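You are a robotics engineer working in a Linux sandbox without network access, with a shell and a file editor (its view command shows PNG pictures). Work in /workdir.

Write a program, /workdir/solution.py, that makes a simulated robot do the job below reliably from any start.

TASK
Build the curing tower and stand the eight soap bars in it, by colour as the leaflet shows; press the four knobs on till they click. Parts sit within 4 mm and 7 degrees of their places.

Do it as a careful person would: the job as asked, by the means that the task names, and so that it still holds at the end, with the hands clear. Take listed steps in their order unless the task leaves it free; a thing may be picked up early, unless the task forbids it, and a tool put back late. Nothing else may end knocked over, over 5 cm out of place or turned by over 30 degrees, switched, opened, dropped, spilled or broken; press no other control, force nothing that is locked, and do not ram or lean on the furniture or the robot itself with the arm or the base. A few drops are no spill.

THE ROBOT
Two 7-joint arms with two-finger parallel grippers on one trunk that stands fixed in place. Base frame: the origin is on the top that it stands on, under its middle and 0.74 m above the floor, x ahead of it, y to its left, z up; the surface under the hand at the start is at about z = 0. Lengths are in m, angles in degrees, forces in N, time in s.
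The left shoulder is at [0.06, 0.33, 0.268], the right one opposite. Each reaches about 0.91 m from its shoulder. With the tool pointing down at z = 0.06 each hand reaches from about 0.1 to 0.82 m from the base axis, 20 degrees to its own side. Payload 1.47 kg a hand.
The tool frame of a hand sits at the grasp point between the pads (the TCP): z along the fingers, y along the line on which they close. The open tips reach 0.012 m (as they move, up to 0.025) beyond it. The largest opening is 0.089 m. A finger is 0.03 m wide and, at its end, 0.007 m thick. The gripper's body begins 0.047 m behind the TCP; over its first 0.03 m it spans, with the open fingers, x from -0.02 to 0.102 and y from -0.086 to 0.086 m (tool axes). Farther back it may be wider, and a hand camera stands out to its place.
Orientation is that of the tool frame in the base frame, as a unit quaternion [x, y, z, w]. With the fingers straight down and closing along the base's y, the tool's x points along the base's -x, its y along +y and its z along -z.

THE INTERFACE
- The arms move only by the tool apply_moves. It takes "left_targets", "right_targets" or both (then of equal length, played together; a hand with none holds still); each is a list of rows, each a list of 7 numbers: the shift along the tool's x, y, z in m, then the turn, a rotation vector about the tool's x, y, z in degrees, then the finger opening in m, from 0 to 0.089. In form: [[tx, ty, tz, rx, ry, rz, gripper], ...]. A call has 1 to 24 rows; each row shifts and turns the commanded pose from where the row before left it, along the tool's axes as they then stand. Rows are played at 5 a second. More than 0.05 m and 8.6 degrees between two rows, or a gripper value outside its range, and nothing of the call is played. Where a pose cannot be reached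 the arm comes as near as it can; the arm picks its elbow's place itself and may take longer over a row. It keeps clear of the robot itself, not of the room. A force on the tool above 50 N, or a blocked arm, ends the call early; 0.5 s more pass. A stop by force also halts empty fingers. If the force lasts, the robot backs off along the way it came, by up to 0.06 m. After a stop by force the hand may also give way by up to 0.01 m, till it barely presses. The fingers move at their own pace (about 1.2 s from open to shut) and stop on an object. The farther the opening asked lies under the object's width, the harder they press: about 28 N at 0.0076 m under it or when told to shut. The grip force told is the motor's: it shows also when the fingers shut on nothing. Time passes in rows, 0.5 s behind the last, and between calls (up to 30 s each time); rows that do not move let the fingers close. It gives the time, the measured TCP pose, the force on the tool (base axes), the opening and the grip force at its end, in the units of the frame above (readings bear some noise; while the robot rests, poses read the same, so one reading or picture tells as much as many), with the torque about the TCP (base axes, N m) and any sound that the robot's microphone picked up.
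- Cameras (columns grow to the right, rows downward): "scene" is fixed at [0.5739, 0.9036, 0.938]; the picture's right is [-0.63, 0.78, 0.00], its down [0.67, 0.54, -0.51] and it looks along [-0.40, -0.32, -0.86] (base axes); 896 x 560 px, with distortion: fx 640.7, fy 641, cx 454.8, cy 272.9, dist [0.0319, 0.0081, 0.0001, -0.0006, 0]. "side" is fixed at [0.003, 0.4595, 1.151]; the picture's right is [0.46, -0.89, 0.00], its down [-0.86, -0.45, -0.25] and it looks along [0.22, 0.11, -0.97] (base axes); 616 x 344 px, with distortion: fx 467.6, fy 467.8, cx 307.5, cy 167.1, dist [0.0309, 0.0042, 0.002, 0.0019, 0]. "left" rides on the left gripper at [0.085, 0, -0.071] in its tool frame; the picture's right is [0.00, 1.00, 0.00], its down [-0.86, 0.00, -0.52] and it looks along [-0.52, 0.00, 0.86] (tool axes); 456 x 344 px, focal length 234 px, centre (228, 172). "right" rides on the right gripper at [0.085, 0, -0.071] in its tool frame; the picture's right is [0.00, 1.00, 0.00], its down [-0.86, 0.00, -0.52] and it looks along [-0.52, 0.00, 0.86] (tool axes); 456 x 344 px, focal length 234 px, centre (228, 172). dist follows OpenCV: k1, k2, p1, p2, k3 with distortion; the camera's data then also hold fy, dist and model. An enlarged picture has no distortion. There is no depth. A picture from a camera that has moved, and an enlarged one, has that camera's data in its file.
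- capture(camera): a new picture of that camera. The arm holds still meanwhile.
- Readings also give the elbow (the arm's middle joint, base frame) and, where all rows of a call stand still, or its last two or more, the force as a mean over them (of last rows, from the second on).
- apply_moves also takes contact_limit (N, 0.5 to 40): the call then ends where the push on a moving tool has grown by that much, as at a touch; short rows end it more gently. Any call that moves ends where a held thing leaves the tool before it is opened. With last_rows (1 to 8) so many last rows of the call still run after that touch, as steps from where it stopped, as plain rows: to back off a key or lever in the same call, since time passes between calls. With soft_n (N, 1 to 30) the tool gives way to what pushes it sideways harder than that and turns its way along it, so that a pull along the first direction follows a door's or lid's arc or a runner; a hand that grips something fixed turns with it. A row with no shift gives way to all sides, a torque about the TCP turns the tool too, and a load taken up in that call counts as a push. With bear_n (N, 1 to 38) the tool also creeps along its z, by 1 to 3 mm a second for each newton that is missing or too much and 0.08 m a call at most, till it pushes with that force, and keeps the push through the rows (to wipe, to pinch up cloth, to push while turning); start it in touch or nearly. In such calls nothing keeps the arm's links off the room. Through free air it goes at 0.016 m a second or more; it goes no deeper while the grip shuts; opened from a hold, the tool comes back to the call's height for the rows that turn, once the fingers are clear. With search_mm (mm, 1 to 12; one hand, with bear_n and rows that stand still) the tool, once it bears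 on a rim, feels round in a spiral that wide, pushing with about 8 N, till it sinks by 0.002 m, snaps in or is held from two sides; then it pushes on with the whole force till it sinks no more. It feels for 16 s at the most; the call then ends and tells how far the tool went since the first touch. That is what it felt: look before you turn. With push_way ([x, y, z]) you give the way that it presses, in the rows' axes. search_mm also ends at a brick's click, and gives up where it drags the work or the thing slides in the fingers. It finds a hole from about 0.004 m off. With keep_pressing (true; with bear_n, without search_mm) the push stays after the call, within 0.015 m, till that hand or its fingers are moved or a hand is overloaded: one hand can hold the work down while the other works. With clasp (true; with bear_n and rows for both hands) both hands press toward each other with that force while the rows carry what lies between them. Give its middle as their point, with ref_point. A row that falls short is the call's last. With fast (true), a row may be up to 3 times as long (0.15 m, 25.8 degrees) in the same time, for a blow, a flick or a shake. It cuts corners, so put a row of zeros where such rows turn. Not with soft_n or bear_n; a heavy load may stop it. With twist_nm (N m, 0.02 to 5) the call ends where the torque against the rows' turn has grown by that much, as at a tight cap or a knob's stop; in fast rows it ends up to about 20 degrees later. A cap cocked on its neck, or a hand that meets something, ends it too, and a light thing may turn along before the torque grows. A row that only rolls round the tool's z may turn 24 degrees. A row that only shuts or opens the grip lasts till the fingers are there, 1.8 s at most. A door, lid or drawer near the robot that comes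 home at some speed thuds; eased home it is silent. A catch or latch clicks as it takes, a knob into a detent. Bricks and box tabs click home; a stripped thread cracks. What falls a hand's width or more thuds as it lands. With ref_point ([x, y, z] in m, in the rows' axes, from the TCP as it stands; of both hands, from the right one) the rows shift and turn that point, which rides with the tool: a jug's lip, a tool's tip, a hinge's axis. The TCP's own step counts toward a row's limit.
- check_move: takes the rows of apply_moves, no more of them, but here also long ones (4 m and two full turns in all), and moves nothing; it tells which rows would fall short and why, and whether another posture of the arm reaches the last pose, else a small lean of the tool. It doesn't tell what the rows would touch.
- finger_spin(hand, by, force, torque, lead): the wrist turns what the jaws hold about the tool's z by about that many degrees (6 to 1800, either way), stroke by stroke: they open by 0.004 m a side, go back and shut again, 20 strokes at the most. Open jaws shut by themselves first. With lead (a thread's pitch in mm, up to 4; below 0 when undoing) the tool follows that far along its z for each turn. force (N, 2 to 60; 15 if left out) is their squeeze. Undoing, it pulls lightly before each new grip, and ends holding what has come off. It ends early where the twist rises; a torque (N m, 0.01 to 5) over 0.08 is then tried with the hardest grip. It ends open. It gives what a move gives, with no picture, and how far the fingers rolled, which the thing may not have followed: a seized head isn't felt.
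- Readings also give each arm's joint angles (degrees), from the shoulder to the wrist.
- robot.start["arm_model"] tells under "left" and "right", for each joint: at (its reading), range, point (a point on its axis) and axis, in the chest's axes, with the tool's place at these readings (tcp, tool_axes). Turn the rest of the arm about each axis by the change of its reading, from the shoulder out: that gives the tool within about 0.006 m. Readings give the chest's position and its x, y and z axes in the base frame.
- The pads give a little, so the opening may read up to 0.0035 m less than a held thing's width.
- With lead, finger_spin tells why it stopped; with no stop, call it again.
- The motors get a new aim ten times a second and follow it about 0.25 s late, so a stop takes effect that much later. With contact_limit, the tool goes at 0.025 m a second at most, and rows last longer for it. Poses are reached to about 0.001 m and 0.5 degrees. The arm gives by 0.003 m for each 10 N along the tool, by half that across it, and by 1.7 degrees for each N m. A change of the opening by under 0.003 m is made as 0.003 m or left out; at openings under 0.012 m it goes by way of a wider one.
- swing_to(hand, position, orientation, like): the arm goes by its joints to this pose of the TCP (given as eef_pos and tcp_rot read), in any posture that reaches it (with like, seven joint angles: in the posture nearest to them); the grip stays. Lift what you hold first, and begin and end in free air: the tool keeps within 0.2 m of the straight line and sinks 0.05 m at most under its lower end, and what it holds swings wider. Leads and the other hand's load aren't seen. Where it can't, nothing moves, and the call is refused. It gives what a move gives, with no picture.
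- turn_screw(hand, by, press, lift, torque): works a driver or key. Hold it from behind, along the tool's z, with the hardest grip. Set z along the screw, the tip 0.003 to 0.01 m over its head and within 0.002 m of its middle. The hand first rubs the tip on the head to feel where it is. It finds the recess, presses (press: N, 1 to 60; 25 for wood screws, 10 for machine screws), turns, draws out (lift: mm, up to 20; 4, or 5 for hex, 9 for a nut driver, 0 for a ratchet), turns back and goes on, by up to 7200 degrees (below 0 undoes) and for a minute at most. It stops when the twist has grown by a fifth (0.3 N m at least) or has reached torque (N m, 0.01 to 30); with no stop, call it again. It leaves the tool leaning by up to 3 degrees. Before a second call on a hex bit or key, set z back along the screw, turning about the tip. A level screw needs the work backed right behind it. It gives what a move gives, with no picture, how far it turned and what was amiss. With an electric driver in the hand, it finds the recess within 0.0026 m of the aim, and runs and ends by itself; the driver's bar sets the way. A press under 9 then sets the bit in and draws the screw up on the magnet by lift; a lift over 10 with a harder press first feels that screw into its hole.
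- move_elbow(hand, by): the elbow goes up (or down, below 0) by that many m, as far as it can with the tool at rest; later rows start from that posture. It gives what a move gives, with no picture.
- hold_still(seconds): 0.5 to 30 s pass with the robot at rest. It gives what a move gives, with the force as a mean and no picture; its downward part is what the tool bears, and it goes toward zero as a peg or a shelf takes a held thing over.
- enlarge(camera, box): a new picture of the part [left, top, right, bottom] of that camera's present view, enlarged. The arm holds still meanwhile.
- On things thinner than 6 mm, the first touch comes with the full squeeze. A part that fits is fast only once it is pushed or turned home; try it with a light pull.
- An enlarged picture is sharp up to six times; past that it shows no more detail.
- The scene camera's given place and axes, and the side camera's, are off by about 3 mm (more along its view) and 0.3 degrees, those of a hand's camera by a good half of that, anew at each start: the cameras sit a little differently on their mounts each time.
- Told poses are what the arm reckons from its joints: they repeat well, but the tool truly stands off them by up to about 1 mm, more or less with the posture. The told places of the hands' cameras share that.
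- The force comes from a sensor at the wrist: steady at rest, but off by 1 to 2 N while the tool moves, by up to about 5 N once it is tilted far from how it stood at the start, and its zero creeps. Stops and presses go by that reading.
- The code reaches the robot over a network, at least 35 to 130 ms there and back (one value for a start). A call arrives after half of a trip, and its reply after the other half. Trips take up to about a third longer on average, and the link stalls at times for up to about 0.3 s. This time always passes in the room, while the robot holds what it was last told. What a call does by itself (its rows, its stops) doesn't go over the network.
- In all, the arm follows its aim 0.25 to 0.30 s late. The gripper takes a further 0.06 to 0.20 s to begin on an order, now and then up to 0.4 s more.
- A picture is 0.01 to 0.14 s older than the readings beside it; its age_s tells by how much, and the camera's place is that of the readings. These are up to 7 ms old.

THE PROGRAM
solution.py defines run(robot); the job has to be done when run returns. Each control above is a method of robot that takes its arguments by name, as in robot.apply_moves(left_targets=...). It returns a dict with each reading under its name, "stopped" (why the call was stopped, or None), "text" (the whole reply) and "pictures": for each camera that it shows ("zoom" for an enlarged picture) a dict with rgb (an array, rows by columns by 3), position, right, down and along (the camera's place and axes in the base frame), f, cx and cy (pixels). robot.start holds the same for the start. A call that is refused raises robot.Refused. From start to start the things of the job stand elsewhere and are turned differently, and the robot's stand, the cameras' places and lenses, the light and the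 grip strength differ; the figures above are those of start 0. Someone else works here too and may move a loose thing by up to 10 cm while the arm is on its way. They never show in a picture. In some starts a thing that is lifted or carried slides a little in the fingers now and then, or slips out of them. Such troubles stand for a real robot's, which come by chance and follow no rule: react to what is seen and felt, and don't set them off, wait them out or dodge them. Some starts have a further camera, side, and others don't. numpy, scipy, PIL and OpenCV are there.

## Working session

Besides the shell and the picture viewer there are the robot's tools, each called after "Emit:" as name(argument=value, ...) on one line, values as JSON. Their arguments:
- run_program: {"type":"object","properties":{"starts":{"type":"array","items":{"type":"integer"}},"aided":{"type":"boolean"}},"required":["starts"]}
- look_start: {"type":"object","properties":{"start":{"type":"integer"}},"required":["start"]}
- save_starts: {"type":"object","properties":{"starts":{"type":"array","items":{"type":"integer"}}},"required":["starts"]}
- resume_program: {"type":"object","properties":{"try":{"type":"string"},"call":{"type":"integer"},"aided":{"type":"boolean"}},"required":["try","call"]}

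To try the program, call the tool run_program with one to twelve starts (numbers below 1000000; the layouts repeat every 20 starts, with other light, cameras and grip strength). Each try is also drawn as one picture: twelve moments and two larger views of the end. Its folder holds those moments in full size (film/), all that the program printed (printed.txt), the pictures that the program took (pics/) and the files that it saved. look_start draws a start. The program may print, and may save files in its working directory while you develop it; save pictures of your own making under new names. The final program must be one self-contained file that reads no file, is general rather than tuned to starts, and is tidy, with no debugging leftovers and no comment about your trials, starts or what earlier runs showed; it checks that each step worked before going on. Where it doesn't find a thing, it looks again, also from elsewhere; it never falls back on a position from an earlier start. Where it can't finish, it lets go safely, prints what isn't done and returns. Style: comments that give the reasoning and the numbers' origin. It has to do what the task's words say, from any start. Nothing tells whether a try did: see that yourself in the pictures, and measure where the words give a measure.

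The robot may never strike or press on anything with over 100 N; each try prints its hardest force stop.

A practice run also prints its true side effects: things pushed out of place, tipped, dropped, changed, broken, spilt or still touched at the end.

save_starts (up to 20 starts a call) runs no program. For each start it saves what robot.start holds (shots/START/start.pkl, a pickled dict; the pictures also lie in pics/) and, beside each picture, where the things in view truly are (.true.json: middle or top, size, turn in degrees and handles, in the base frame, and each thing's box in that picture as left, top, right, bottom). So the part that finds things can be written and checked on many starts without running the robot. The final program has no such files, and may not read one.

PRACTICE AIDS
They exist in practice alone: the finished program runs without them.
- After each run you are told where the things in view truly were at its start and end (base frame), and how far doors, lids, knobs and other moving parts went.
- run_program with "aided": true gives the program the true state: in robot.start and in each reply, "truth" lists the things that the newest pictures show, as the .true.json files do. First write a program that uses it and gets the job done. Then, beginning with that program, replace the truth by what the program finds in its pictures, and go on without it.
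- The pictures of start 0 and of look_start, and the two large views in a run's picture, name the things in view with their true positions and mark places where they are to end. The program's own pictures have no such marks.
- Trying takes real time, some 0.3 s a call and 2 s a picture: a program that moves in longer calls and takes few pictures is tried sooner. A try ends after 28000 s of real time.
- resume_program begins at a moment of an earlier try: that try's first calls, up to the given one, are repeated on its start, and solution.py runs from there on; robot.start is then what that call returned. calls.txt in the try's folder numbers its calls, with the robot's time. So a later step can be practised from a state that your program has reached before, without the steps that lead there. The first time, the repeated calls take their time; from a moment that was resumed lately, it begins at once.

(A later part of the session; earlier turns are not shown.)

```bash
cd /workdir; cat src/a_head.py src/b_geom.py src/c_shapes.py
```

```text
"""Builds the soap curing tower."""
import itertools
from collections import Counter
from contextlib import suppress
from dataclasses import dataclass
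from functools import lru_cache

import cv2
import numpy as np
from numpy.linalg import inv, norm
from scipy.spatial import ConvexHull, KDTree
from scipy.spatial.transform import Rotation

MM = 0.001
X, Y, Z = np.eye(3)
# ---------------------------------------------------------------- poses and solids
# A pose is a 4 x 4 matrix. Lengths are in m and angles in degrees, unless mm are named.

def shift(x=0.0, y=0.0, z=0.0):
    pose = np.eye(4)
    pose[:3, 3] = x, y, z
    return pose


def turn(axis, degrees=1.0):
    pose = np.eye(4)
    pose[:3, :3] = Rotation.from_rotvec(np.asarray(axis) * degrees, degrees=True).as_matrix()
    return pose


def about(point, motion):
    """The motion, with the point as its pivot."""
    return shift(*point) @ motion @ shift(*-point)


def carry(pose, points):
    """Points given in the frame of the pose (or of a stack of poses), in its parent's."""
    points = np.asarray(points)
    if points.ndim == 1:
        return pose[..., :3, :3] @ points + pose[..., :3, 3]
    return points @ np.swapaxes(pose[..., :3, :3], -1, -2) + pose[..., None, :3, 3]


def turn_of(pose):
    """The rotation vector of a pose."""
    return Rotation.from_matrix(pose[:3, :3]).as_rotvec(degrees=True)


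def angle(a, b):
    """The angle between unit vectors."""
    return np.degrees(np.arccos(np.clip(a @ b, -1, 1)))


def unit(vectors):
    return vectors / (norm(vectors, axis=-1, keepdims=True) + 1e-12)


def ramp(value, zero, one):
    return np.clip((value - zero) / (one - zero), 0, 1)


def lattice(*axes):
    return np.stack(np.meshgrid(*axes, indexing="ij"), -1).reshape(-1, len(axes))


def span(reach, step):
    """Values from -reach to reach, with 0 among them."""
    return np.arange(-int(reach / step), int(reach / step) + 1) * step


class Solid:
    """The convex hull of points given in mm: its corners, bounding planes and edges."""

    def __init__(self, points):
        points = np.asarray(points, float) * MM
        hull = ConvexHull(points)
        normals = hull.equations[:, :3]
        self.corners = points[hull.vertices]
        self.planes = np.unique(hull.equations.round(6), axis=0)
        # For each edge: its two ends and the normals of its two faces.
        self.edges = np.array([
            (*points[np.delete(hull.simplices[i], k)], normals[i], normals[j])
            for i, neighbours in enumerate(hull.neighbors) for k, j in enumerate(neighbours)
            if i < j and normals[i] @ normals[j] < 0.99999])

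    def skin(self, spacing):
        """Points spread over the surface."""
        spread = [np.linspace(a, b, 2 + int(norm(b - a) / spacing))
                  for a, b in self.edges[:, :2]]
        grid = lattice(*[np.linspace(a, b, 2 + int((b - a) / spacing))
                         for a, b in zip(self.corners.min(0), self.corners.max(0))])
        height = (grid @ self.planes[:, :3].T + self.planes[:, 3]).max(1)
        points = np.vstack([self.corners, *spread, grid[(height < 1e-5) & (height > -spacing / 2)]])
        return points[np.unique((points / spacing * 1.5).round(), axis=0, return_index=True)[1]]


def box(xs, ys, zs):
    return Solid(lattice(xs, ys, zs))


def lathe(profile, centre=(0, 0), sides=20):
    """A solid of revolution about z, from pairs of radius and height."""
    turns = np.arange(sides) * 2 * np.pi / sides
    return Solid([(centre[0] + r * np.cos(a), centre[1] + r * np.sin(a), z)
                  for r, z in profile for a in turns])


class Crowd:
    """Solids, each with its pose, for tests of distance and of the line of sight."""

    def __init__(self, members):
        self.planes = [(solid.planes @ inv(pose)).astype(np.float32) for solid, pose in members]
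        corners = [carry(pose, solid.corners) for solid, pose in members]
        self.lows = np.reshape([points.min(0) for points in corners], (-1, 3))
        self.highs = np.reshape([points.max(0) for points in corners], (-1, 3))

    def distance(self, points, far=0.1):
        """From each point to the nearest solid; near corners it errs on the small side."""
        flat = points.reshape(-1, 3).T.astype(np.float32, order="C")
        nearest = np.full(flat.shape[1], far, np.float32)
        lows, highs = np.float32(self.lows - far), np.float32(self.highs + far)
        for i in np.flatnonzero(((flat.max(1) > lows) & (flat.min(1) < highs)).all(1)):
            near = ((flat > lows[i, :, None]) & (flat < highs[i, :, None])).all(0)
            heights = self.planes[i][:, :3] @ flat[:, near] + self.planes[i][:, 3:]
            nearest[near] = np.minimum(nearest[near], heights.max(0))
        return nearest.reshape(points.shape[:-1])

    def hides(self, eye, points, margin=0.0):
        """Whether a solid, grown by the margin, is in the way from the eye to each point."""
        hidden = np.zeros(len(points), bool)
        rays = unit(points - eye)
        offsets = (self.lows + self.highs) / 2 - eye
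        radii = norm(self.highs - self.lows, axis=1) / 2 + margin
        passing = (offsets ** 2).sum(1)[:, None] - (offsets @ rays.T) ** 2 < radii[:, None] ** 2
        for i in np.flatnonzero(passing.any(1)):
            planes = self.planes[i]
            start = planes[:, :3] @ eye[:, None] + planes[:, 3:] - margin
            end = planes[:, :3] @ points[passing[i]].T + planes[:, 3:] - margin
            outside = start[:, 0] > 0
            if outside.any():
                crossing = start / np.where(start == end, 1e-9, start - end)
                enters = np.where(end[outside] < 0, crossing[outside], 2).max(0)
                leaves = np.where(end[~outside] > 0, crossing[~outside], 1).min(0, initial=1)
                hidden[passing[i]] |= enters < leaves
        return hidden
# ---------------------------------------------------------------- the kit
# Sizes are in mm, measured in close pictures. A part's origin is the middle of its foot.

class Shape:
    """What one kind of thing looks like, how it can lie, and where fingers can hold it.

    solids: its body. marks: dark patches on it. spins: how many turns about its z leave it
    the same. falls: turns that lay it down in other ways. holds: for each way to hold it,
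    a frame whose y is the closing line, the width along that line, and the x and z extents
    of the face that the pads touch.
    """

    def __init__(self, solids, marks=(), spins=2, falls=(), holds=()):
        self.solids, self.marks, self.holds = list(solids), list(marks), holds
        self.round = spins > 2
        self.spins = np.array([turn(Z, 360 * k / spins) for k in range(spins)])
        self.corners = np.vstack([solid.corners for solid in self.solids])
        self.centre = (self.corners.min(0) + self.corners.max(0)) / 2
        self.radius = norm(self.corners - self.centre, axis=1).max()
        # Turned end for end about the middle of its main solid, it looks much the same.
        self.flip = about(self.solids[0].corners[:, 2].max() / 2 * Z, turn(X, 180))
        self.body = Crowd([(solid, np.eye(4)) for solid in self.solids])
        self.edges = np.vstack([solid.edges for solid in self.solids + self.marks])
        self.is_mark = np.arange(len(self.edges)) >= sum(len(s.edges) for s in self.solids)
        self.skin = np.vstack([solid.skin(self.radius / 6) for solid in self.solids])
        self.rests = [np.eye(4)] + [self.grounded(fall) for fall in falls]

    def grounded(self, pose):
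        """The pose, shifted till the lowest corner is on the table and the centre over the origin."""
        return shift(*-carry(pose, self.centre)[:2], -carry(pose, self.corners)[:, 2].min()) @ pose

    def settled(self, pose):
        """How it comes to rest when it is let go in this pose on the table."""
        ups = [pose[:3, :3] @ (rest @ spin)[2, :3] for rest in self.rests for spin in self.spins]
        up = max(ups, key=lambda up: up[2])
        righted = turn(unit(np.cross(up, Z)), angle(up, Z)) @ pose
        return shift(*carry(pose, self.centre)[:2]) @ self.grounded(righted)

    def outline(self, eye, count):
        """Points along the outline as seen from the eye, the outward direction at each, and
        whether it belongs to a mark."""
        a, b, face, other_face = self.edges.transpose(1, 0, 2)
        sight = unit(a + b - 2 * eye)
        across = np.cross(b - a, sight)
        on_outline = (face * sight).sum(1) * (other_face * sight).sum(1) < 0
        length = norm(across, axis=1) * on_outline
        ends = np.cumsum(length)
        places = (np.arange(count) + 0.5) / count * ends[-1]
        edge = np.searchsorted(ends, places)
        points = b[edge] + (a - b)[edge] * ((ends[edge] - places) / length[edge])[:, None]
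        outward = unit(across * (across * (face + other_face)).sum(1, keepdims=True) * 1e9)[edge]
        # Where one solid stands against another there is no outline, and a mark on the far
        # side does not show.
        mark = self.is_mark[edge]
        ray_ends = np.where(mark[:, None], points + 3 * MM * unit(eye - points),
                            eye + 2 * (points + 0.4 * MM * outward - eye))
        keep = ~self.body.hides(eye, ray_ends)
        return points[keep], outward[keep], mark[keep]


def wave_of_soap(middle):
    """One of the three waves of a bar's top, with the bar under it."""
    along = np.linspace(-0.5, 0.5, 9)
    side = [(middle + 56 / 3 * t, z) for t in along for z in (0, 46 + 2 * np.cos(2 * np.pi * t))]
    return Solid([(x, y, z) for x in (-11, 11) for y, z in side])


POST_PLACES = [(u, v) for u in (-108, 108) for v in (-31, 31)]
BASE = Shape([box((-126, 126), (-48, 48), (4, 24)),
              box((-126, -90), (-48, 48), (4, 34)), box((90, 126), (-48, 48), (4, 34))],
             marks=[lathe([(10.5, 33.2), (10.5, 33.3)], place) for place in POST_PLACES])
HANDLE = box((-5, 5), (-24, 24), (16, 38))
SHELF = Shape([box((-126, 126), (-48, 48), (0, 16))],
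              marks=[HANDLE] + [lathe([(5.5, 15.4), (5.5, 15.5)], place) for place in POST_PLACES],
              holds=[(turn(Z, 90), 10, (-24, 24), (16, 38))])
SOAP = Shape([wave_of_soap(middle) for middle in (-56 / 3, 0, 56 / 3)],
             falls=[turn(Y, 90), turn(X, 90), turn(X, 180)],
             holds=[(turn(Z, 90), 22, (-28, 28), (0, 46)), (shift(), 56, (-11, 11), (0, 44)),
                    (shift(z=0.024) @ turn(X, 90), 48, (-11, 11), (-28, 28))])
POST = Shape([lathe([(10, 0), (10, 92)]), lathe([(5, 92), (5, 118.5), (3.8, 120)])],
             spins=24, falls=[turn(Y, 90)], holds=[(shift(), 20, (-3, 3), (0, 92))])
KNOB = Shape([lathe([(11.5, 0), (11.5, 15), (9.8, 19.8), (6, 23)])], marks=[lathe([(5.2, 0), (5.2, 0.1)])],
             spins=24, falls=[turn(Y, 90), turn(X, 180)], holds=[(shift(), 22.3, (-3, 3), (0, 16))])

TOWER = Shape([box((-126, 126), (-48, 48), (0, 143))])

# The posts come standing in a rack, 6 mm above the table. The leaflet leans back by 30 degrees.
RACK = Shape([box((-108, 108), (-26, 26), (0, 23))])
IN_RACK = shift(z=0.006)
LEAFLET = Shape([Solid([(x + thick, y, z) for x, z in ((0, 0), (150, 262))
                        for y in (-210, 210) for thick in (0, 3)])], spins=1)


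# ---------------------------------------------------------------- the hand
OPEN = 0.089
# The camera in the tool frame, as the interface gives it: right, down, along, position.
CAMERA_MOUNT = np.array([[0, -0.8557, -0.5175, 0.085], [1, 0, 0, 0],
                         [0, -0.5175, 0.8557, -0.071], [0, 0, 0, 1]])
PALM = [Solid([(x * side, y, z) for x, z in ((21, -47), (36, -75), (36, -150))
               for side in (-1, 1) for y in (-50, 50)]),
        box((-56, -32), (-18, 18), (-123, -86)),
        Solid(np.vstack([lattice((75, 108), (-16, 16), (-104, -66)),
                         lattice((35,), (-10, 10), (-135, -119))]))]


def fingertip(opening):
    """How far the tips lie beyond the TCP: the fingers swing on links of 55 mm."""
    return np.sqrt(0.055 ** 2 - (opening / 2 - 0.0082) ** 2) - 0.030


@lru_cache(None)
def fingers(opening_mm):
    """For each finger: its plate, the rib on its back, and its links."""
    half, tip = opening_mm / 2, fingertip(opening_mm * MM) / MM
    links = [(15, half + 2, tip - 40), (15, half + 18, tip - 44), (15, 15, -47), (15, 32, -47),
             (7, 57 + 0.68 * half, tip - 66), (7, 57 + 0.68 * half, -75)]
    return [solid for side in (-1, 1) for solid in (
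        box((-15, 15), side * np.array([half, half + 7.5]), (tip - 40, tip)),
        box((-9, 9), side * np.array([half, half + 14]), (tip - 45, tip - 8)),
        Solid([(x * face, y * side, z) for face in (-1, 1) for x, y, z in links]))]


def finger_end(side, inner, outer, half_width, tip):
    return Solid([(x * face, y * side, z) for face in (-1, 1) for y in (inner, outer) for x, z in (
        (half_width, -25), (half_width, tip - 1.2), (half_width - 1.2, tip))])


# The ends of the open fingers, plate and pad, more exactly: the camera is gauged by them.
OPEN_FINGERS = Shape([finger_end(side, *sizes) for side in (-1, 1)
                      for sizes in ((46.9, 51.9, 15, 11.5), (44.4, 46.9, 14, 10.5))])
```

```bash
cd /workdir; cat src/d_vision.py
```

```text
# ---------------------------------------------------------------- seeing
# A thing is found by laying its shape's outline over the pictures: first a coarse search on
# maps of its colour, then a least-squares fit to the edges.

# Colours are logs of ratios to the grey table, so that shade and colour cast drop out.
# For each: hue, tolerance of hue, and the saturations where it begins and is complete.
COLOURS = {"wood": (4, 12, 0.15, 0.25), "brown": (-13, 24, 0.08, 0.17),
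           "yellow": (22, 10, 0.2, 0.55), "green": (90, 32, 0.09, 0.2),
           "purple": (-114, 27, 0.14, 0.25), "pink": (-57, 26, 0.16, 0.26)}

# Shares of its outline that pictures must show: for a part at the picture's side to count as
# still there, for a seated part to count as still there, for a part to be taken up as a find
# or to be gripped, and for a find where look-alikes (cake, plates) may be in view.
TRACE, SHOWN, FAINT, CLEAR = 0.25, 0.35, 0.44, 0.6

# A knob's outline is this snug at least; the rim of a plate that passes for one is not.
SNUG = 0.1

# How far a thing that rests on a level top may be off: along, then about x, y and z.
RESTING = (10, 10, 0.5, 0.2, 0.2, 10)
ANYHOW = (8, 8, 8, 15, 15, 15)
UPRIGHT = np.eye(3)


def sample(image, pixels):
    rows = pixels.reshape(-1, pixels.shape[-2], 2).astype(np.float32)
    values = cv2.remap(image, rows, None, cv2.INTER_LINEAR, borderMode=cv2.BORDER_CONSTANT)
    return values.reshape(pixels.shape[:-1] + image.shape[2:])


class View:
    """A hand camera's picture, with the camera's pose and the pixels that count."""

    def __init__(self, picture, pose, grey):
        self.pose, self.eye, self.focal = pose, pose[:3, 3], picture["f"]
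        self.middle = np.array([picture["cx"], picture["cy"]]) - 0.5
        self.rgb = cv2.GaussianBlur(picture["rgb"].astype(np.float32), (0, 0), 0.7)
        red, green, blue = np.log(self.rgb / np.float32(grey) + 0.04).transpose(2, 0, 1)
        warm, cool = red - blue, (2 * green - red - blue) / np.float32(np.sqrt(3))
        self.light = (red + green + blue) / 3
        self.hue, self.saturation = np.degrees(np.arctan2(cool, warm)), np.hypot(warm, cool)
        self.valid = np.pad(np.ones(np.subtract(self.light.shape, 4), np.float32), 2)
        self.half, self.maps = np.array(self.light.shape[::-1]) / 2, {}

    def project(self, points):
        local = (points - self.eye) @ self.pose[:3, :3]
        return local[..., :2] / np.maximum(local[..., 2:], 1e-3) * self.focal + self.middle

    def pixel_size(self, point):
        return max((point - self.eye) @ self.pose[:3, 2], 0.02) / self.focal

    def covered(self, members):
        """The pixels that these solids, each with its pose, cover or nearly cover."""
        cover = np.zeros(self.light.shape, np.uint8)
        for solid, pose in members:
            hull = cv2.convexHull(self.project(carry(pose, solid.corners)).round().astype(np.int32))
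            cv2.fillConvexPoly(cover, hull, 1)
            cv2.polylines(cover, [hull], True, 1, 5)
        return cover > 0

    def blank(self, solids, pose):
        self.valid[self.covered((solid, pose) for solid in solids)] = 0

    def blank_balls(self, centres, radii):
        for centre, radius in zip(centres, radii):
            if (centre - self.eye) @ self.pose[:3, 2] > 1.5 * radius:
                cv2.circle(self.valid, self.project(centre).astype(int).tolist(),
                           int(radius / self.pixel_size(centre)), 0, -1)

    def likeness(self, colour):
        """For each pixel, how well it agrees with the colour."""
        if colour not in self.maps:
            if colour == "black":
                like = ramp(self.light, -0.5, -1.2)
            elif colour == "grey":
                like = ramp(self.saturation, 0.26, 0.16) * ramp(self.light, -1.2, -0.9)
            elif colour == "white":
                # White has the table's hue; it is only lighter than the table beside it.
                like = (self.light - 3 * np.maximum(self.saturation - 0.2, 0)) / 0.2
            else:
                hue, tolerance, begins, complete = COLOURS[colour]
                off = abs((self.hue - hue + 180) % 360 - 180) / tolerance
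                # Deep shade beside wood takes on a little of its hue.
                tint = 0.2 * np.maximum(-0.3 - self.light, 0) * (colour == "wood")
                like = ramp(off, 1.4, 0.8) * ramp(self.saturation - tint, begins, complete)
                if colour == "brown":
                    like *= ramp(self.light, -0.25, -0.5)
            self.maps[colour] = like.astype(np.float32)
        return self.maps[colour]

    def darker(self, inner, outer):
        return np.clip((sample(self.light, outer) - sample(self.light, inner)) / 0.3, -1, 1)

    def contrast(self, colour, inner, outer):
        """How well pairs of pixels show the colour's border, and whether each pair counts."""
        if colour == "any":
            inside, outside = sample(self.rgb, inner) + 8, sample(self.rgb, outer) + 8
            step = ramp(norm(np.log(inside / outside), axis=-1), 0.1, 0.35)
            return step, sample(self.valid, inner) * sample(self.valid, outer)
        like = self.likeness(colour.removeprefix("mark on "))
        step = sample(like, inner) - sample(like, outer)
        if colour.startswith("mark"):
            # Within a mark it is darker than round it, or of another colour.
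            step = np.clip(np.maximum(self.darker(inner, outer), -step), 0, 1) * sample(like, outer)
        if colour == "brown":
            # Shaded wood passes for brown, but a post is darker still.
            step = np.maximum(step, self.darker(inner, outer) * sample(like, inner))
        if colour == "white":
            # A shadow's border is soft: its slope goes on beyond the pair, and is taken off.
            wide = sample(like, 2 * inner - outer) - sample(like, 2 * outer - inner)
            sharp = abs(step) - np.maximum((wide - step) * np.sign(step) / 2, 0)
            # The shaded side is darker than the table. In shadow both take on a warm tint.
            tint = 0.25 * ramp(sample(self.light, outer), -0.25, -0.9)
            step = (ramp(sharp, 0.1, 0.9) * ramp(sample(self.light, inner), -1.3, -1.0)
                    * ramp(sample(self.saturation, inner) - tint, 0.26, 0.16))
        return step, sample(self.valid, inner) * sample(self.valid, outer)

    def edge_near(self, colour, pixels, normal, reach):
        """Along each normal, the offset of the likeliest border and how sure it is."""
        offsets = span(reach + 0.5, 0.5)
        line, across = pixels[:, None] + offsets[:, None] * normal[:, None], normal[:, None]
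        slope = norm(sample(self.rgb, line + across / 2) - sample(self.rgb, line - across / 2),
                     axis=2)
        step, counts = self.contrast(colour, line - 1.6 * across, line + 1.6 * across)
        before, here, after = slope[:, :-2], slope[:, 1:-1], slope[:, 2:]
        sure = (np.maximum(step, 0) * counts)[:, 1:-1] * here / (here + 4)
        sure *= (here > before) & (here >= after)
        best = np.arange(len(pixels)), (sure / (1 + (offsets[1:-1] / reach) ** 2)).argmax(1)
        # The top of a parabola through the peak.
        fine = (before - after)[best] / np.minimum((before - 2 * here + after)[best], -1e-6) / 4
        return offsets[1:-1][best[1]] + np.clip(fine, -0.25, 0.25), sure[best]


@dataclass(eq=False)
class Thing:
    shape: Shape
    colour: str
    pose: np.ndarray = None

    @property
    def kind(self):
        return self.shape, self.colour

    @property
    def centre(self):
        return carry(self.pose, self.shape.centre)

    @property
    def members(self):
        return [(solid, self.pose) for solid in self.shape.solids + self.shape.marks[:1]]


def crowd_of(things):
    return Crowd([member for thing in things for member in thing.members])


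class Matcher:
    """Fits a thing to some views, heeding the other things that are in the way. Riders are
    those of the others that move with it; their outlines count too."""

    def __init__(self, thing, views, others=(), riders=()):
        self.shape, self.views = thing.shape, views
        self.pieces = []
        for piece in (thing, *riders):
            rest = [other for other in (thing, *others) if other is not piece]
            self.pieces.append((
                piece, np.eye(4) if piece is thing else inv(thing.pose) @ piece.pose, crowd_of(rest),
                crowd_of(other for other in rest if other.colour == piece.colour)))

    def outlines(self, pose, count, occlusion=True):
        """The visible stretches of outline: view, colour, points, outward, a pixel's size."""
        for view, (piece, offset, others, alike) in itertools.product(self.views, self.pieces):
            shape, placed = piece.shape, pose @ offset
            centre = carry(placed, shape.centre)
            pixel = view.pixel_size(centre)
            if norm(view.project(centre) - view.half) > 300 + shape.radius / pixel:
                continue
            points, outward, mark = shape.outline(carry(inv(placed), view.eye),
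                                                  int(count * shape.radius / self.shape.radius))
            points, outward = carry(placed, points), outward @ placed[:3, :3].T
            seen = np.ones(len(points), bool)
            if occlusion:
                # A border is lost behind another thing, and before one of the same colour.
                sight = unit(points - view.eye)
                seen = ~(others.hides(view.eye, points - 4 * MM * sight, MM)
                         | alike.hides(view.eye, points + 2 * pixel * outward + 0.2 * sight) & ~mark)
            ground = "grey" if shape is KNOB else "wood"
            # White is known by its step from the table's grey; off the table, any edge counts.
            body = "any" if shape is KNOB and centre[2] > 0.02 else piece.colour
            for colour, chosen in ((body, seen & ~mark), (f"mark on {ground}", seen & mark)):
                if chosen.any():
                    yield view, colour, points[chosen], outward[chosen], pixel

    def scores(self, pose, shifts=np.zeros((1, 3)), slack=0.0, count=150):
        """For each shift of the pose, the share of the outline that the pictures show."""
        shown, tested = np.zeros(len(shifts)), np.zeros(len(shifts))
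        for view, colour, points, outward, pixel in self.outlines(pose, count, not slack):
            moved, side = points + shifts[:, None], outward * max(slack, 1.6 * pixel)
            step, counts = view.contrast(colour, view.project(moved - side),
                                         view.project(moved + side))
            shown += (step * counts).sum(1)
            tested += counts.sum(1)
        # A pose that shows only a scrap of the outline proves little.
        return shown / np.maximum(tested, 0.3 * count * max(len(self.views), 1) ** 0.5)

    def times_in_view(self, pose):
        """The shares of the outline that the views could show, added up."""
        seen, whole = Counter(), Counter()
        for view, _, points, *_ in self.outlines(pose, 100):
            seen[view] += sample(view.valid, view.project(points)).sum()
        for view, _, points, *_ in self.outlines(pose, 100, occlusion=False):
            whole[view] += len(points)
        return sum(seen[view] / whole[view] for view in whole)

    def edges(self, pose, reach):
        """The borders found within reach of the outline: view, points, the normals in the
        picture, how many pixels along them the borders lie, and how sure each is."""
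        for view, colour, points, outward, pixel in self.outlines(pose, 200):
            pixels = view.project(points)
            along = view.project(points + 1e-4 * np.cross(outward, unit(points - view.eye)))
            normal = unit((along - pixels)[:, ::-1] * (1, -1))
            normal *= np.sign((normal * (view.project(points + 1e-4 * outward) - pixels))
                              .sum(1, keepdims=True))
            yield view, points, normal, *view.edge_near(colour, pixels, normal, max(2.0, reach / pixel))

    def snugness(self, pose):
        """Evidence for the pose that is fine enough to tell a bar's wavy top from its foot:
        each bit of outline speaks for it if it lies right on an edge, and else against it."""
        return sum((sure * np.exp(-gap ** 2) - 0.3).sum()
                   for *_, gap, sure in self.edges(pose, 0)) / (200 * max(len(self.views), 1))

    def right_way(self, pose):
        """The pose, or else the same turned end for end. Parts seldom land upside down."""
        flipped = self.fit(pose @ self.shape.flip, UPRIGHT, RESTING, 0.004)
        return max(pose, flipped, key=lambda pose: self.snugness(pose) + 0.01 * pose[2, 2])

    def fit(self, pose, axes, spread, reach):
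        """Gauss-Newton on the edges. spread: how far the pose may be off, along the axes
        (mm) and about them (degrees). reach: how far off an edge is looked for at first."""
        guess, motion = pose, np.zeros(6)
        pivot, prior = carry(pose, self.shape.centre), np.diag(1 / np.square(spread))
        if self.shape.round:
            # A turn about its own axis does not show, and is left as it is.
            prior[3:, 3:] += 100 * np.outer(axes @ pose[:3, 2], axes @ pose[:3, 2])
        for reach in reach * np.array([1, 0.7, 0.4, 0.2, 0.1, 0.0]):
            rows, gaps, weights = [np.zeros((0, 6))], [[]], [[]]
            for view, points, normal, gap, weight in self.edges(pose, reach):
                flows = np.array([np.broadcast_to(axis * MM, points.shape) for axis in axes]
                                 + [np.cross(axis, points - pivot) * np.radians(1) for axis in axes])
                rows.append(((view.project(points + 0.01 * flows) - view.project(points))
                             * normal).sum(2).T * 100)
                gaps.append(gap)
                weights.append(weight)
            rows, gaps, weights = np.vstack(rows), np.hstack(gaps), np.hstack(weights)
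            step = np.zeros(6)
            for scale in (4, 2, 1, 0.7):
                # Edges count less the farther they lie from the fit. Neighbours share their
                # errors, so each is taken to be good to only 2 pixels.
                share = weights / (1 + ((gaps - rows @ step) / scale) ** 2) / 2 ** 2
                step = np.linalg.solve(rows.T * share @ rows + prior,
                                       rows.T * share @ gaps - prior @ motion)
            motion += step
            pose = shift(*motion[:3] @ axes * MM) @ about(pivot, turn(motion[3:] @ axes)) @ guess
        return pose

    def locate(self, guesses, axes, spread, reach, swing):
        """Searches within reach along the first two axes and within swing about the third.
        Gives the best pose and its score."""
        step = max(reach / 7, 1.5 * MM)
        shifts = lattice(span(reach, step), span(reach, step)) @ axes[:2]
        found = []
        for guess in guesses:
            spins_freely = self.shape.round and abs(guess[:3, 2] @ axes[2]) > 0.99
            turns = [0] if spins_freely else span(swing, np.degrees(1.5 * step / self.shape.radius))
            for degrees in turns:
                pose = about(carry(guess, self.shape.centre), turn(axes[2], degrees)) @ guess
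                scores = self.scores(pose, shifts, step, 60)
                found.append((scores.max(), shift(*shifts[scores.argmax()]) @ pose))
        found.sort(key=lambda entry: -entry[0])
        poses = [self.fit(pose, axes, spread, 2 * step) for score, pose in found[:2 * len(guesses)]]
        scores = [self.scores(pose)[0] for pose in poses]
        return poses[np.argmax(scores)], max(scores)

    def tumble(self, centre):
        """The likeliest poses for a thing about there that may lie any way at all."""
        step = np.degrees(0.016 / self.shape.radius)
        leans = lattice(span(100, step), span(100, step), [0])
        guesses = [shift(*centre) @ turn(lean) @ turn(Z, spin) @ shift(*-self.shape.centre)
                   for lean in leans[norm(leans, axis=1) < 100]
                   for spin in np.arange(0, 1 if self.shape.round else 180, step)]
        return sorted(guesses, key=lambda pose: -self.scores(pose, slack=0.004, count=40)[0])[:4]

    def fit_freely(self, guesses):
        """The snuggest fit to be had from the guesses, either way round, and its score."""
        poses = [self.fit(pose, UPRIGHT, ANYHOW, 0.008) for pose in guesses]
        poses += [self.fit(pose @ self.shape.flip, UPRIGHT, ANYHOW, 0.008) for pose in poses]
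        pose = self.fit(max(poses, key=self.snugness), UPRIGHT, ANYHOW, 0.004)
        return pose, self.scores(pose)[0]

    def follow(self, pose, axes, spread, searches):
        """Fits a thing that is most likely about where it is expected. Each search, of a
        reach and a swing, moves it farther only if the pictures are clearly for that."""
        best = self.fit(pose, axes, spread, 0.003)
        score = self.scores(best)[0]
        for reach, swing in searches:
            if score < 0.75:
                other, its_score = self.locate([pose], axes, np.multiply(spread, 3), reach, swing)
                if its_score > score + 0.1:
                    best, score = other, its_score
        return best, score
```

```bash
cd /workdir; cat src/e_table.py src/f_body.py
```

```text
# ---------------------------------------------------------------- the work place
SHOULDERS = {"left": np.array([0.06, 0.33, 0.268]), "right": np.array([0.06, -0.33, 0.268])}
# Fixed to the robot: each arm's column with its flange and plugs, and the camera mast.
COLUMN = Shape([lathe([(47, 0), (47, 200)]), lathe([(66, 0), (66, 16)]),
                box((-85, -40), (-35, 35), (10, 70))])
MAST = Shape([lathe([(54, 0), (54, 30), (36, 75)]), box((-132, 76), (-28, 28), (70, 108)),
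              Solid(np.vstack([lattice((-20, 20), (-19, 19), (100,)),
                               lattice((-220, -180), (-19, 19), (900,))]))])

# Ahead of the robot and on its right stand walls, about 0.75 and 0.9 m from it.
WALLS = [box((700, 900), (-1000, 1500), (0, 1500)), box((-500, 900), (-1000, -850), (0, 1500))]

CELL = 0.003
PLAN_X, PLAN_Y = np.arange(-0.1, 0.56, CELL), np.arange(-0.28, 0.95, CELL)
PLAN = lattice(PLAN_X, PLAN_Y, [0.0]).reshape(len(PLAN_X), len(PLAN_Y), 3)
# Things that are no part of the job (cake slices, racks) are at most this high.
CLUTTER_HEIGHT = 0.06


def cell_of(points):
    """Column and row in the plan."""
    return (points[..., 1::-1] - (PLAN_Y[0], PLAN_X[0])) / CELL


def footprint(shape, pose, size):
    """A picture of the shape from above, in cells, with its centre in the middle."""
    picture = np.zeros((2 * size + 1, 2 * size + 1), np.uint8)
    corners = (carry(pose, shape.corners) - carry(pose, shape.centre))[:, 1::-1] / CELL + size
    cv2.fillConvexPoly(picture, cv2.convexHull((corners * 16).astype(np.int32)), 1, shift=4)
    return picture


def disc(radius):
    return cv2.getStructuringElement(cv2.MORPH_ELLIPSE, (2 * round(radius / CELL) + 1,) * 2)


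def top_view(views, colour, heights, in_the_way):
    """The views' mean likeness to the colour on level planes, and where there is any."""
    total, count = np.zeros((2,) + PLAN.shape[:2], np.float32)
    for view in views:
        coarse = PLAN[1::3, 1::3] + np.mean(heights) * Z
        hidden = in_the_way.hides(view.eye, coarse.reshape(-1, 3), 3 * MM)
        shown = cv2.resize(np.float32(~hidden.reshape(coarse.shape[:2])), PLAN.shape[1::-1])
        for height in heights:
            pixels = view.project(PLAN + height * Z)
            seen = sample(view.valid, pixels) * shown > 0.99
            total += seen * np.clip(sample(view.likeness(colour), pixels), -2, 3)
            count += seen
    return total / np.maximum(count, 1), count > 0


def mean_under(window, values, seen):
    """The mean of what is seen in a sliding window; less where little of it is seen."""
    window, seen = np.float32(window / window.sum()), np.float32(seen)
    return cv2.filter2D(values * seen, -1, window) / np.maximum(cv2.filter2D(seen, -1, window), 0.7)


def likely_places(thing, rest, views, in_the_way, region):
    """Poses at which a patch of the thing's colour has about its footprint, best first."""
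    shape = thing.shape
    heights = carry(rest, shape.corners)[:, 2]
    like, seen = top_view(views, thing.colour, np.linspace(heights.min(), heights.max(), 5)[1:4],
                          in_the_way)
    size = int(shape.radius / CELL) + 5
    upright = abs(rest[2, 2]) > 0.99
    yaws = np.arange(0, 1 if upright and shape.round else 180 if upright else 360,
                     np.degrees(0.012 / shape.radius))
    fits = []
    for yaw in yaws:
        inside = footprint(shape, turn(Z, yaw) @ rest, size)
        around = cv2.dilate(inside, disc(0.012)) - inside
        fits.append(mean_under(inside, like, seen) - mean_under(around, like, seen))
    best, yaw_index = np.max(fits, 0) * region, np.argmax(fits, 0)
    if thing.colour == "white":
        # White stands out against any colour; only a white patch on grey can be a knob.
        best *= ramp(mean_under(disc(0.02), *top_view(views, "grey", [0.012], in_the_way)), 0.6, 0.9)
    peaks = np.argwhere((best > 0.2) & (best == cv2.dilate(best, disc(0.012))))
    return [shift(*PLAN[i, j]) @ turn(Z, yaws[yaw_index[i, j]]) @ rest
            for i, j in sorted(peaks, key=lambda peak: -best[tuple(peak)])]


def stray_patches(thing, views, known, top):
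    """Points where the lines of sight meet, from different views, to patches of the thing's
    colour that no known thing accounts for. Those seen in most views come first."""
    lines = []
    for view in views:
        alike = view.covered(member for other in known if other.colour == thing.colour
                             for member in other.members)
        like = view.likeness(thing.colour) > 0.5
        if thing.colour == "white":
            like = (view.likeness("grey") > 0.5) & view.covered(
                member for other in known if other.colour == "wood" for member in other.members)
        like = cv2.morphologyEx(np.uint8(like & ~alike & (view.valid > 0)), cv2.MORPH_OPEN, np.ones((5, 5)))
        *_, sizes, middles = cv2.connectedComponentsWithStats(like)
        for middle in middles[1:][sizes[1:, cv2.CC_STAT_AREA] > 80]:
            way = unit(view.pose[:3, :3] @ np.append(middle - view.middle, view.focal))
            # The floor beyond the table is of a dull yellow.
            behind = view.eye + way * (view.eye[2] - 0.02) / max(-way[2], 0.1)
            if sample(np.float32(top), cell_of(behind[None])) > 0.5:
                lines.append((view, way))
    points = []
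    for (view, way), (other, its_way) in itertools.combinations(lines, 2):
        lengths = np.linalg.lstsq(np.c_[way, -its_way], other.eye - view.eye, rcond=None)[0]
        ends = np.array([view.eye + lengths[0] * way, other.eye + lengths[1] * its_way])
        if norm(ends[0] - ends[1]) < 0.4 * thing.shape.radius and 0 < ends[0, 2] < 0.2 and min(lengths) > 0.1:
            points.append(ends.mean(0))
    while points:
        groups = [[other for other in points if norm(other - point) < 0.02] for point in points]
        middle = np.mean(max(groups, key=len), 0)
        points = [point for point in points if norm(point - middle) > 0.025]
        yield middle


class Table:
    """What is known of the work place: the parts, and all that the arms must keep off."""

    def __init__(self):
        self.fixtures = [Thing(COLUMN, "white", shift(*s[:2])) for s in SHOULDERS.values()]
        self.fixtures.append(Thing(MAST, "black", np.eye(4)))
        self.parts, self.lost, self.mistaken, self.rack = [], [], [], None
        self.top = PLAN[..., 0] > -0.08
        self.to_clutter = np.zeros(PLAN.shape[:2], np.float32)
        # Until the table has been seen, the arms stay above all that may stand on it.
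        self.no_go = [box((430, 700), (-900, 1400), (0, 275)), box((-100, 700), (-900, 1400), (0, 140))]

    def others(self, *left_out):
        return [thing for thing in self.fixtures + self.parts if thing not in left_out]

    def obstacles(self, *left_out):
        return Crowd([member for thing in self.others(*left_out) for member in thing.members]
                     + [(solid, np.eye(4)) for solid in WALLS + self.no_go])

    def lose(self, part):
        self.parts.remove(part)
        self.lost.append(part)

    def regain(self, part):
        """Takes up a part, as the one of its kind that was lost nearest to it."""
        self.parts.append(part)
        alike = [lost for lost in self.lost if lost.kind == part.kind]
        if alike:
            self.lost.remove(min(alike, key=lambda lost: norm(lost.centre - part.centre)))

    def find_leaflet(self, views):
        """The leaflet stands at the far side; the tub and another leaflet are right of it."""
        leaflet = Thing(LEAFLET, "white")
        matcher = Matcher(leaflet, views, self.fixtures)
        guesses = lattice((0.46, 0.52), np.arange(0.15, 0.7, 0.09))
        leaflet.pose, score = max((matcher.locate([shift(*place)], UPRIGHT, RESTING, 0.05, 22)
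                                   for place in guesses), key=lambda found: found[1])
        if score > 0.55:
            self.fixtures.append(leaflet)
            right_end = carry(leaflet.pose, -0.21 * Y)[1] / MM
            self.no_go[:1] = [box((480, 700), (-900, right_end), (0, 200)),
                              box((490, 700), (-900, right_end - 150), (0, 275))]
        return score > 0.55

    def find_edge(self, views):
        """The table ends on the left at the first line that is nowhere grey. The next table
        bears a plate rack and a leaflet."""
        grey, seen = top_view(views, "grey", [0.0], crowd_of(self.fixtures))
        gaps = (PLAN_Y > 0.5) & (np.percentile(np.where(seen, grey, 0), 90, axis=0) < 0.75)
        edge = PLAN_Y[gaps].min(initial=1.0)
        self.top &= PLAN_Y < edge
        self.no_go[-1:] = [box((150, 700), (edge / MM + 70, 1400), (0, 160)),
                           box((440, 700), (edge / MM + 120, 1400), (0, 275))]

    def find_rack(self):
        """The rack lies along the posts, if they all stand in one row."""
        feet = np.array([part.pose[:2, 3] for part in self.parts if part.shape is POST])
        if len(feet) == 4 and not self.rack:
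            _, spread, axes = np.linalg.svd(feet - feet.mean(0))
            if spread[0] < 0.13 and spread[1] < 0.01:
                yaw = np.degrees(np.arctan2(axes[0, 1], axes[0, 0]))
                self.rack = Thing(RACK, "wood", shift(*feet.mean(0)) @ turn(Z, yaw))
                self.fixtures.append(self.rack)

    def find_clutter(self, views, unseen=False):
        """Clutter is what is neither a part nor bare table; later views can only lessen it.
        unseen tells whether it stays where these views show nothing."""
        grey, seen = top_view(views, "grey", [0.0], crowd_of(self.others()))
        clutter = self.top & (self.to_clutter == 0)
        clutter &= np.where(seen, grey < 0.45, unseen)
        clutter = cv2.morphologyEx(np.uint8(clutter), cv2.MORPH_OPEN, disc(CELL))
        self.to_clutter = cv2.distanceTransform(1 - clutter, cv2.DIST_L2, 5) * CELL

    def guesses(self, thing, views, rests, most):
        """Poses on the table or in the rack at which there is a patch of the thing's colour."""
        known = crowd_of(self.others())
        bare = self.top & (self.obstacles().distance(PLAN + 0.012 * Z) > 0.006)
        # A knob in shade makes a fainter patch than many a light spot on the table.
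        spare = 36 // len(rests) if thing.shape is KNOB else 4
        for rest in rests:
            region = bare
            if rest is IN_RACK and self.rack:
                region = crowd_of([self.rack]).distance(PLAN + 0.012 * Z) < 0
            yield from likely_places(thing, rest, views, known, region)[:most + spare]

    def new_among(self, thing, poses):
        """Things in those of the poses where none of that colour is known. A place that has
        misled twice is passed over."""
        for pose in poses:
            new = Thing(*thing.kind, pose)
            alike = crowd_of(part for part in self.parts if part.colour == thing.colour)
            if (alike.distance(new.centre) > 0.006
                    and sum(norm(new.centre - place) < 0.02 for place in self.mistaken) < 2):
                yield new

    def find_standing(self, thing, views, count):
        """Takes up the likeliest things of this kind that stand as they were laid out."""
        matcher = Matcher(thing, views, self.others())
        rest = IN_RACK if thing.shape is POST else thing.shape.rests[0]
        found = [matcher.locate([pose], UPRIGHT, RESTING, 0.012, 10)
                 for pose in self.guesses(thing, views, [rest], count)]
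        poses = [pose for pose, score in sorted(found, key=lambda entry: -entry[1])
                 if score > (CLEAR if thing.shape is KNOB else FAINT)]
        for part in itertools.islice(self.new_among(thing, poses), count):
            print(f"found {part.colour} {part.centre.round(3)} score {matcher.scores(part.pose)[0]:.2f} {matcher.snugness(part.pose):.2f}") #DEBUG
            self.parts.append(part)

    def find_fallen(self, thing, views, seats, least_score, hint=None):
        """Things of this kind, best first, that lie on the table in any way, on top of
        something, or in one of the seats. With a hint, only its place is looked at."""
        shape, matcher = thing.shape, Matcher(thing, views, self.others())
        rests = [IN_RACK] * (shape is POST) + shape.rests
        guesses = list(self.guesses(thing, views, rests, 2))
        if hint:
            guesses = [pose for pose in guesses + [shift(*hint.centre[:2]) @ rest for rest in rests]
                       if norm(carry(pose, shape.centre) - hint.centre) < 0.03]
            tumbles = [matcher.tumble(hint.centre) + [shift(z=z) @ hint.pose for z in (0, 0.01, 0.02, 0.03)]]
        else:
            patches = stray_patches(thing, views, self.others(), self.top)
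            tumbles = [matcher.tumble(centre) for centre in itertools.islice(patches, 3)]
        # A knob's patch is too small to tell which way it lies.
        resting = [matcher.locate([pose], UPRIGHT, RESTING, 0.012, 180 if shape is KNOB else 10) for pose in guesses]
        resting += [matcher.follow(pose, UPRIGHT, (1, 1, 2, 1, 1, 1), []) for pose in seats]
        poses = [matcher.right_way(pose) for pose, score in resting if score > least_score]
        # To rest level is likelier than to lean on something.
        found = [(matcher.snugness(pose) + 0.03, pose) for pose in poses]
        found += [(matcher.snugness(pose), pose) for pose, score in map(matcher.fit_freely, tumbles)
                  if score > least_score and carry(pose, shape.corners)[:, 2].min() > -0.005]
        for snugness, pose in sorted(found, key=lambda entry: -entry[0])[:4]: #DEBUG
            print(f"  cand {thing.colour} {carry(pose, shape.centre).round(3)} up {pose[2, 2]:.1f} snug {snugness:.2f} score {matcher.scores(pose)[0]:.2f} seen {matcher.times_in_view(pose):.1f}") #DEBUG
        return self.new_among(thing, [pose for snugness, pose in sorted(found, key=lambda entry: -entry[0])
                                      if snugness > SNUG or shape is not KNOB])

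    def has_room(self, part, poses):
        """Whether there is bare table under and round the part in each of these poses."""
        points = carry(poses, part.shape.skin)
        to_clutter = sample(self.to_clutter * self.top, cell_of(points))
        return np.minimum(self.obstacles(part).distance(points), to_clutter).min(1) > 0.008

    def free_places(self):
        """A few places with much bare table round them, at the left arm's ease."""
        room = np.minimum(self.obstacles().distance(PLAN + 0.012 * Z), self.to_clutter)
        room = np.minimum(room, PLAN_Y[self.top.any(0)].max() - PLAN[..., 1])
        worth = room - 0.3 * abs(norm((PLAN - SHOULDERS["left"])[..., :2], axis=2) - 0.3)
        worth[(PLAN[..., 0] < 0.03) | (room < 0.05)] = -1
        for _ in range(3):
            if worth.max() > -1:
                place = PLAN[np.unravel_index(worth.argmax(), worth.shape)]
                worth[norm(PLAN - place, axis=2) < 0.1] = -1
                yield place
# ---------------------------------------------------------------- the arms' geometry
# From the arm model in robot.start: the joints turn about z and y by turns, and the left
# arm's readings mirror the right one's. Shoulder to elbow, elbow to wrist, wrist to TCP:
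UPPER_ARM, FOREARM, HAND = np.array([[0.0525, 0, 0.293], [-0.0775, 0, 0.3425], [-0.076, 0, 0.247]])
MIRROR = {"left": np.array([-1, 1, -1, 1, -1, 1, -1]), "right": np.ones(7)}
# Less than the full ranges: swing_to will not carry a load past a straight wrist (joint 6
# at 0), nor bring the upper arm down to the level (joint 2) or roll it over (joint 3).
LOWEST, HIGHEST = np.array([[-175, -88, -120, -3, -175, 0, -175],
                            [175, 88, 120, 181, 175, 178, 175]])
HALF_TURN = np.diag([-1.0, -1, 1])
# Balls that fill the left arm as pictures show it: link, place in its frame, radius (mm).
BALLS = np.array([
    [0, 0, 0, -75, 48], [0, 0, 0, 0, 52], [1, 0, -70, 0, 52], [1, 0, -75, 60, 48],
    [1, 0, -60, 120, 50], [1, 0, 0, 125, 50], [1, 0, 0, 175, 48], [2, -40, 0, -70, 48],
    [2, 0, 0, 0, 52], [3, 0, 70, 0, 52], [3, -35, 65, 50, 48], [3, -70, 40, 85, 46],
    [3, -78, 0, 100, 46], [3, -78, 0, 160, 44], [4, 0, 10, -140, 40], [4, 0, 50, -95, 36],
    [4, 0, 65, -45, 36], [4, 0, 60, 0, 40], [5, 0, 0, 0, 46], [5, -40, 0, 0, 42],
    [5, -76, 0, 0, 42], [5, -76, 0, 50, 42], [5, -76, 0, 85, 42]])
LINK_OF_BALL, BALL_RADII = BALLS[:, 0], BALLS[:, 4] * MM


def rotations(axis, radians):
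    """Rotation matrices about one axis, for an array of angles."""
    x, y, z = axis
    cross, radians = np.array([[0, -z, y], [z, 0, -x], [-y, x, 0]]), np.asarray(radians)[..., None, None]
    return np.eye(3) + np.sin(radians) * cross + (1 - np.cos(radians)) * (cross @ cross)


def forward(side, joints):
    """The tool's pose and the balls' centres, for one posture or for a stack of them."""
    angles = np.moveaxis(np.radians(joints) * MIRROR[side], -1, 0)
    axes = list(itertools.accumulate(map(rotations, (Z, Y, Z, Y, Z, Y, Z), angles), np.matmul))
    elbow = SHOULDERS[side] + axes[2] @ UPPER_ARM
    wrist = elbow + axes[3] @ FOREARM
    origins = SHOULDERS[side], SHOULDERS[side], elbow, elbow, wrist, wrist
    tool = np.tile(np.eye(4), elbow.shape[:-1] + (1, 1))
    tool[..., :3, :3], tool[..., :3, 3] = axes[6] @ HALF_TURN, wrist + axes[5] @ HAND
    places = BALLS[:, 1:4] * (MM, -MM * MIRROR[side][0], MM)
    return tool, np.stack([origins[link] + axes[link] @ place
                           for link, place in zip(LINK_OF_BALL, places)], -2)


def leeway(joints):
    return np.minimum(joints - LOWEST, HIGHEST - joints)


def postures(side, tool):
    """All postures that give the tool's pose, in closed form for each angle of joint 7."""
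    q7 = np.radians(np.arange(-172, 173, 2.0))
    link6 = tool[:3, :3] @ HALF_TURN @ rotations(Z, -q7)
    to_wrist = tool[:3, 3] - link6 @ HAND - SHOULDERS[side]
    with np.errstate(invalid="ignore"):
        q4 = np.arccos(((to_wrist ** 2).sum(1) - UPPER_ARM @ UPPER_ARM - FOREARM @ FOREARM)
                       / (2 * norm(UPPER_ARM) * norm(FOREARM)))
        q4 += np.arctan2(*UPPER_ARM[::2]) - np.arctan2(*FOREARM[::2])
        # The line from shoulder to wrist, seen from links 4 and 6, fixes joints 5 and 6.
        from4 = UPPER_ARM @ rotations(Y, q4) + FOREARM
        from6 = np.einsum("nji,nj->ni", link6, to_wrist)
        spread = np.arccos(from4[:, 2] / np.hypot(from6[:, 0], from6[:, 2]))
    found = []
    for wrist_way, way in itertools.product((1, -1), repeat=2):
        q6 = np.arctan2(-from6[:, 0], from6[:, 2]) + wrist_way * spread
        from5 = np.einsum("nij,nj->ni", rotations(Y, q6), from6)
        q5 = np.arctan2(from4[:, 1], from4[:, 0]) - np.arctan2(from5[:, 1], from5[:, 0])
        link3 = link6 @ rotations(Y, -q6) @ rotations(Z, -q5) @ rotations(Y, -q4)
        found.append(np.c_[np.arctan2(way * link3[:, 1, 2], way * link3[:, 0, 2]),
                           way * np.arccos(np.clip(link3[:, 2, 2], -1, 1)),
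                           np.arctan2(way * link3[:, 2, 1], -way * link3[:, 2, 0]), q4, q5, q6, q7])
    joints = (np.degrees(np.vstack(found)) * MIRROR[side] + 180) % 360 - 180
    return joints[leeway(joints).min(1) > 3]


def raised(side, joints, height):
    """The nearest posture with the tool that much higher, by Newton's method, or None."""
    goal = shift(z=height) @ forward(side, joints)[0]
    for _ in range(5):
        tools = forward(side, joints + np.eye(8, 7, -1) / 10)[0]
        errors = np.c_[(goal - tools)[:, :3, 3],
                       Rotation.from_matrix((goal @ inv(tools))[:, :3, :3]).as_rotvec() / 5]
        if norm(errors[0]) < MM / 2:
            return joints
        joints = joints - np.linalg.pinv(10 * (errors[1:] - errors[0]).T) @ errors[0]
    return None


def strain(joints):
    """How awkward a posture is: elbow out of the upright plane, a joint near its end."""
    near_end = ramp(leeway(joints), 20, 0).sum(-1)
    return np.radians(joints) ** 2 @ (0.02, 0.02, 0.6, 0, 0.2, 0, 0.02) + near_end


@lru_cache(None)
def hand_skin(opening_mm):
    """Points all over the hand, and a finer set on the fingers alone."""
    coarse = np.vstack([solid.skin(0.028) for solid in PALM + fingers(opening_mm)])
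    fine = np.vstack([solid.skin(0.008) for solid in fingers(opening_mm)])
    return coarse, fine[fine[:, 2] > -0.035]


def self_clearance(tools, balls, hand):
    """For each posture, how near the wrist and the hand come to the links before them."""
    to_hand = norm(carry(tools, hand)[:, :, None] - balls[:, None, LINK_OF_BALL <= 3], axis=-1)
    low, far = LINK_OF_BALL <= 1, LINK_OF_BALL >= 4
    to_wrist = norm(balls[:, far, None] - balls[:, None, low], axis=-1) - BALL_RADII[far, None]
    return np.minimum((to_hand - BALL_RADII[LINK_OF_BALL <= 3]).min((1, 2)),
                      (to_wrist - BALL_RADII[low]).min((1, 2)))
```

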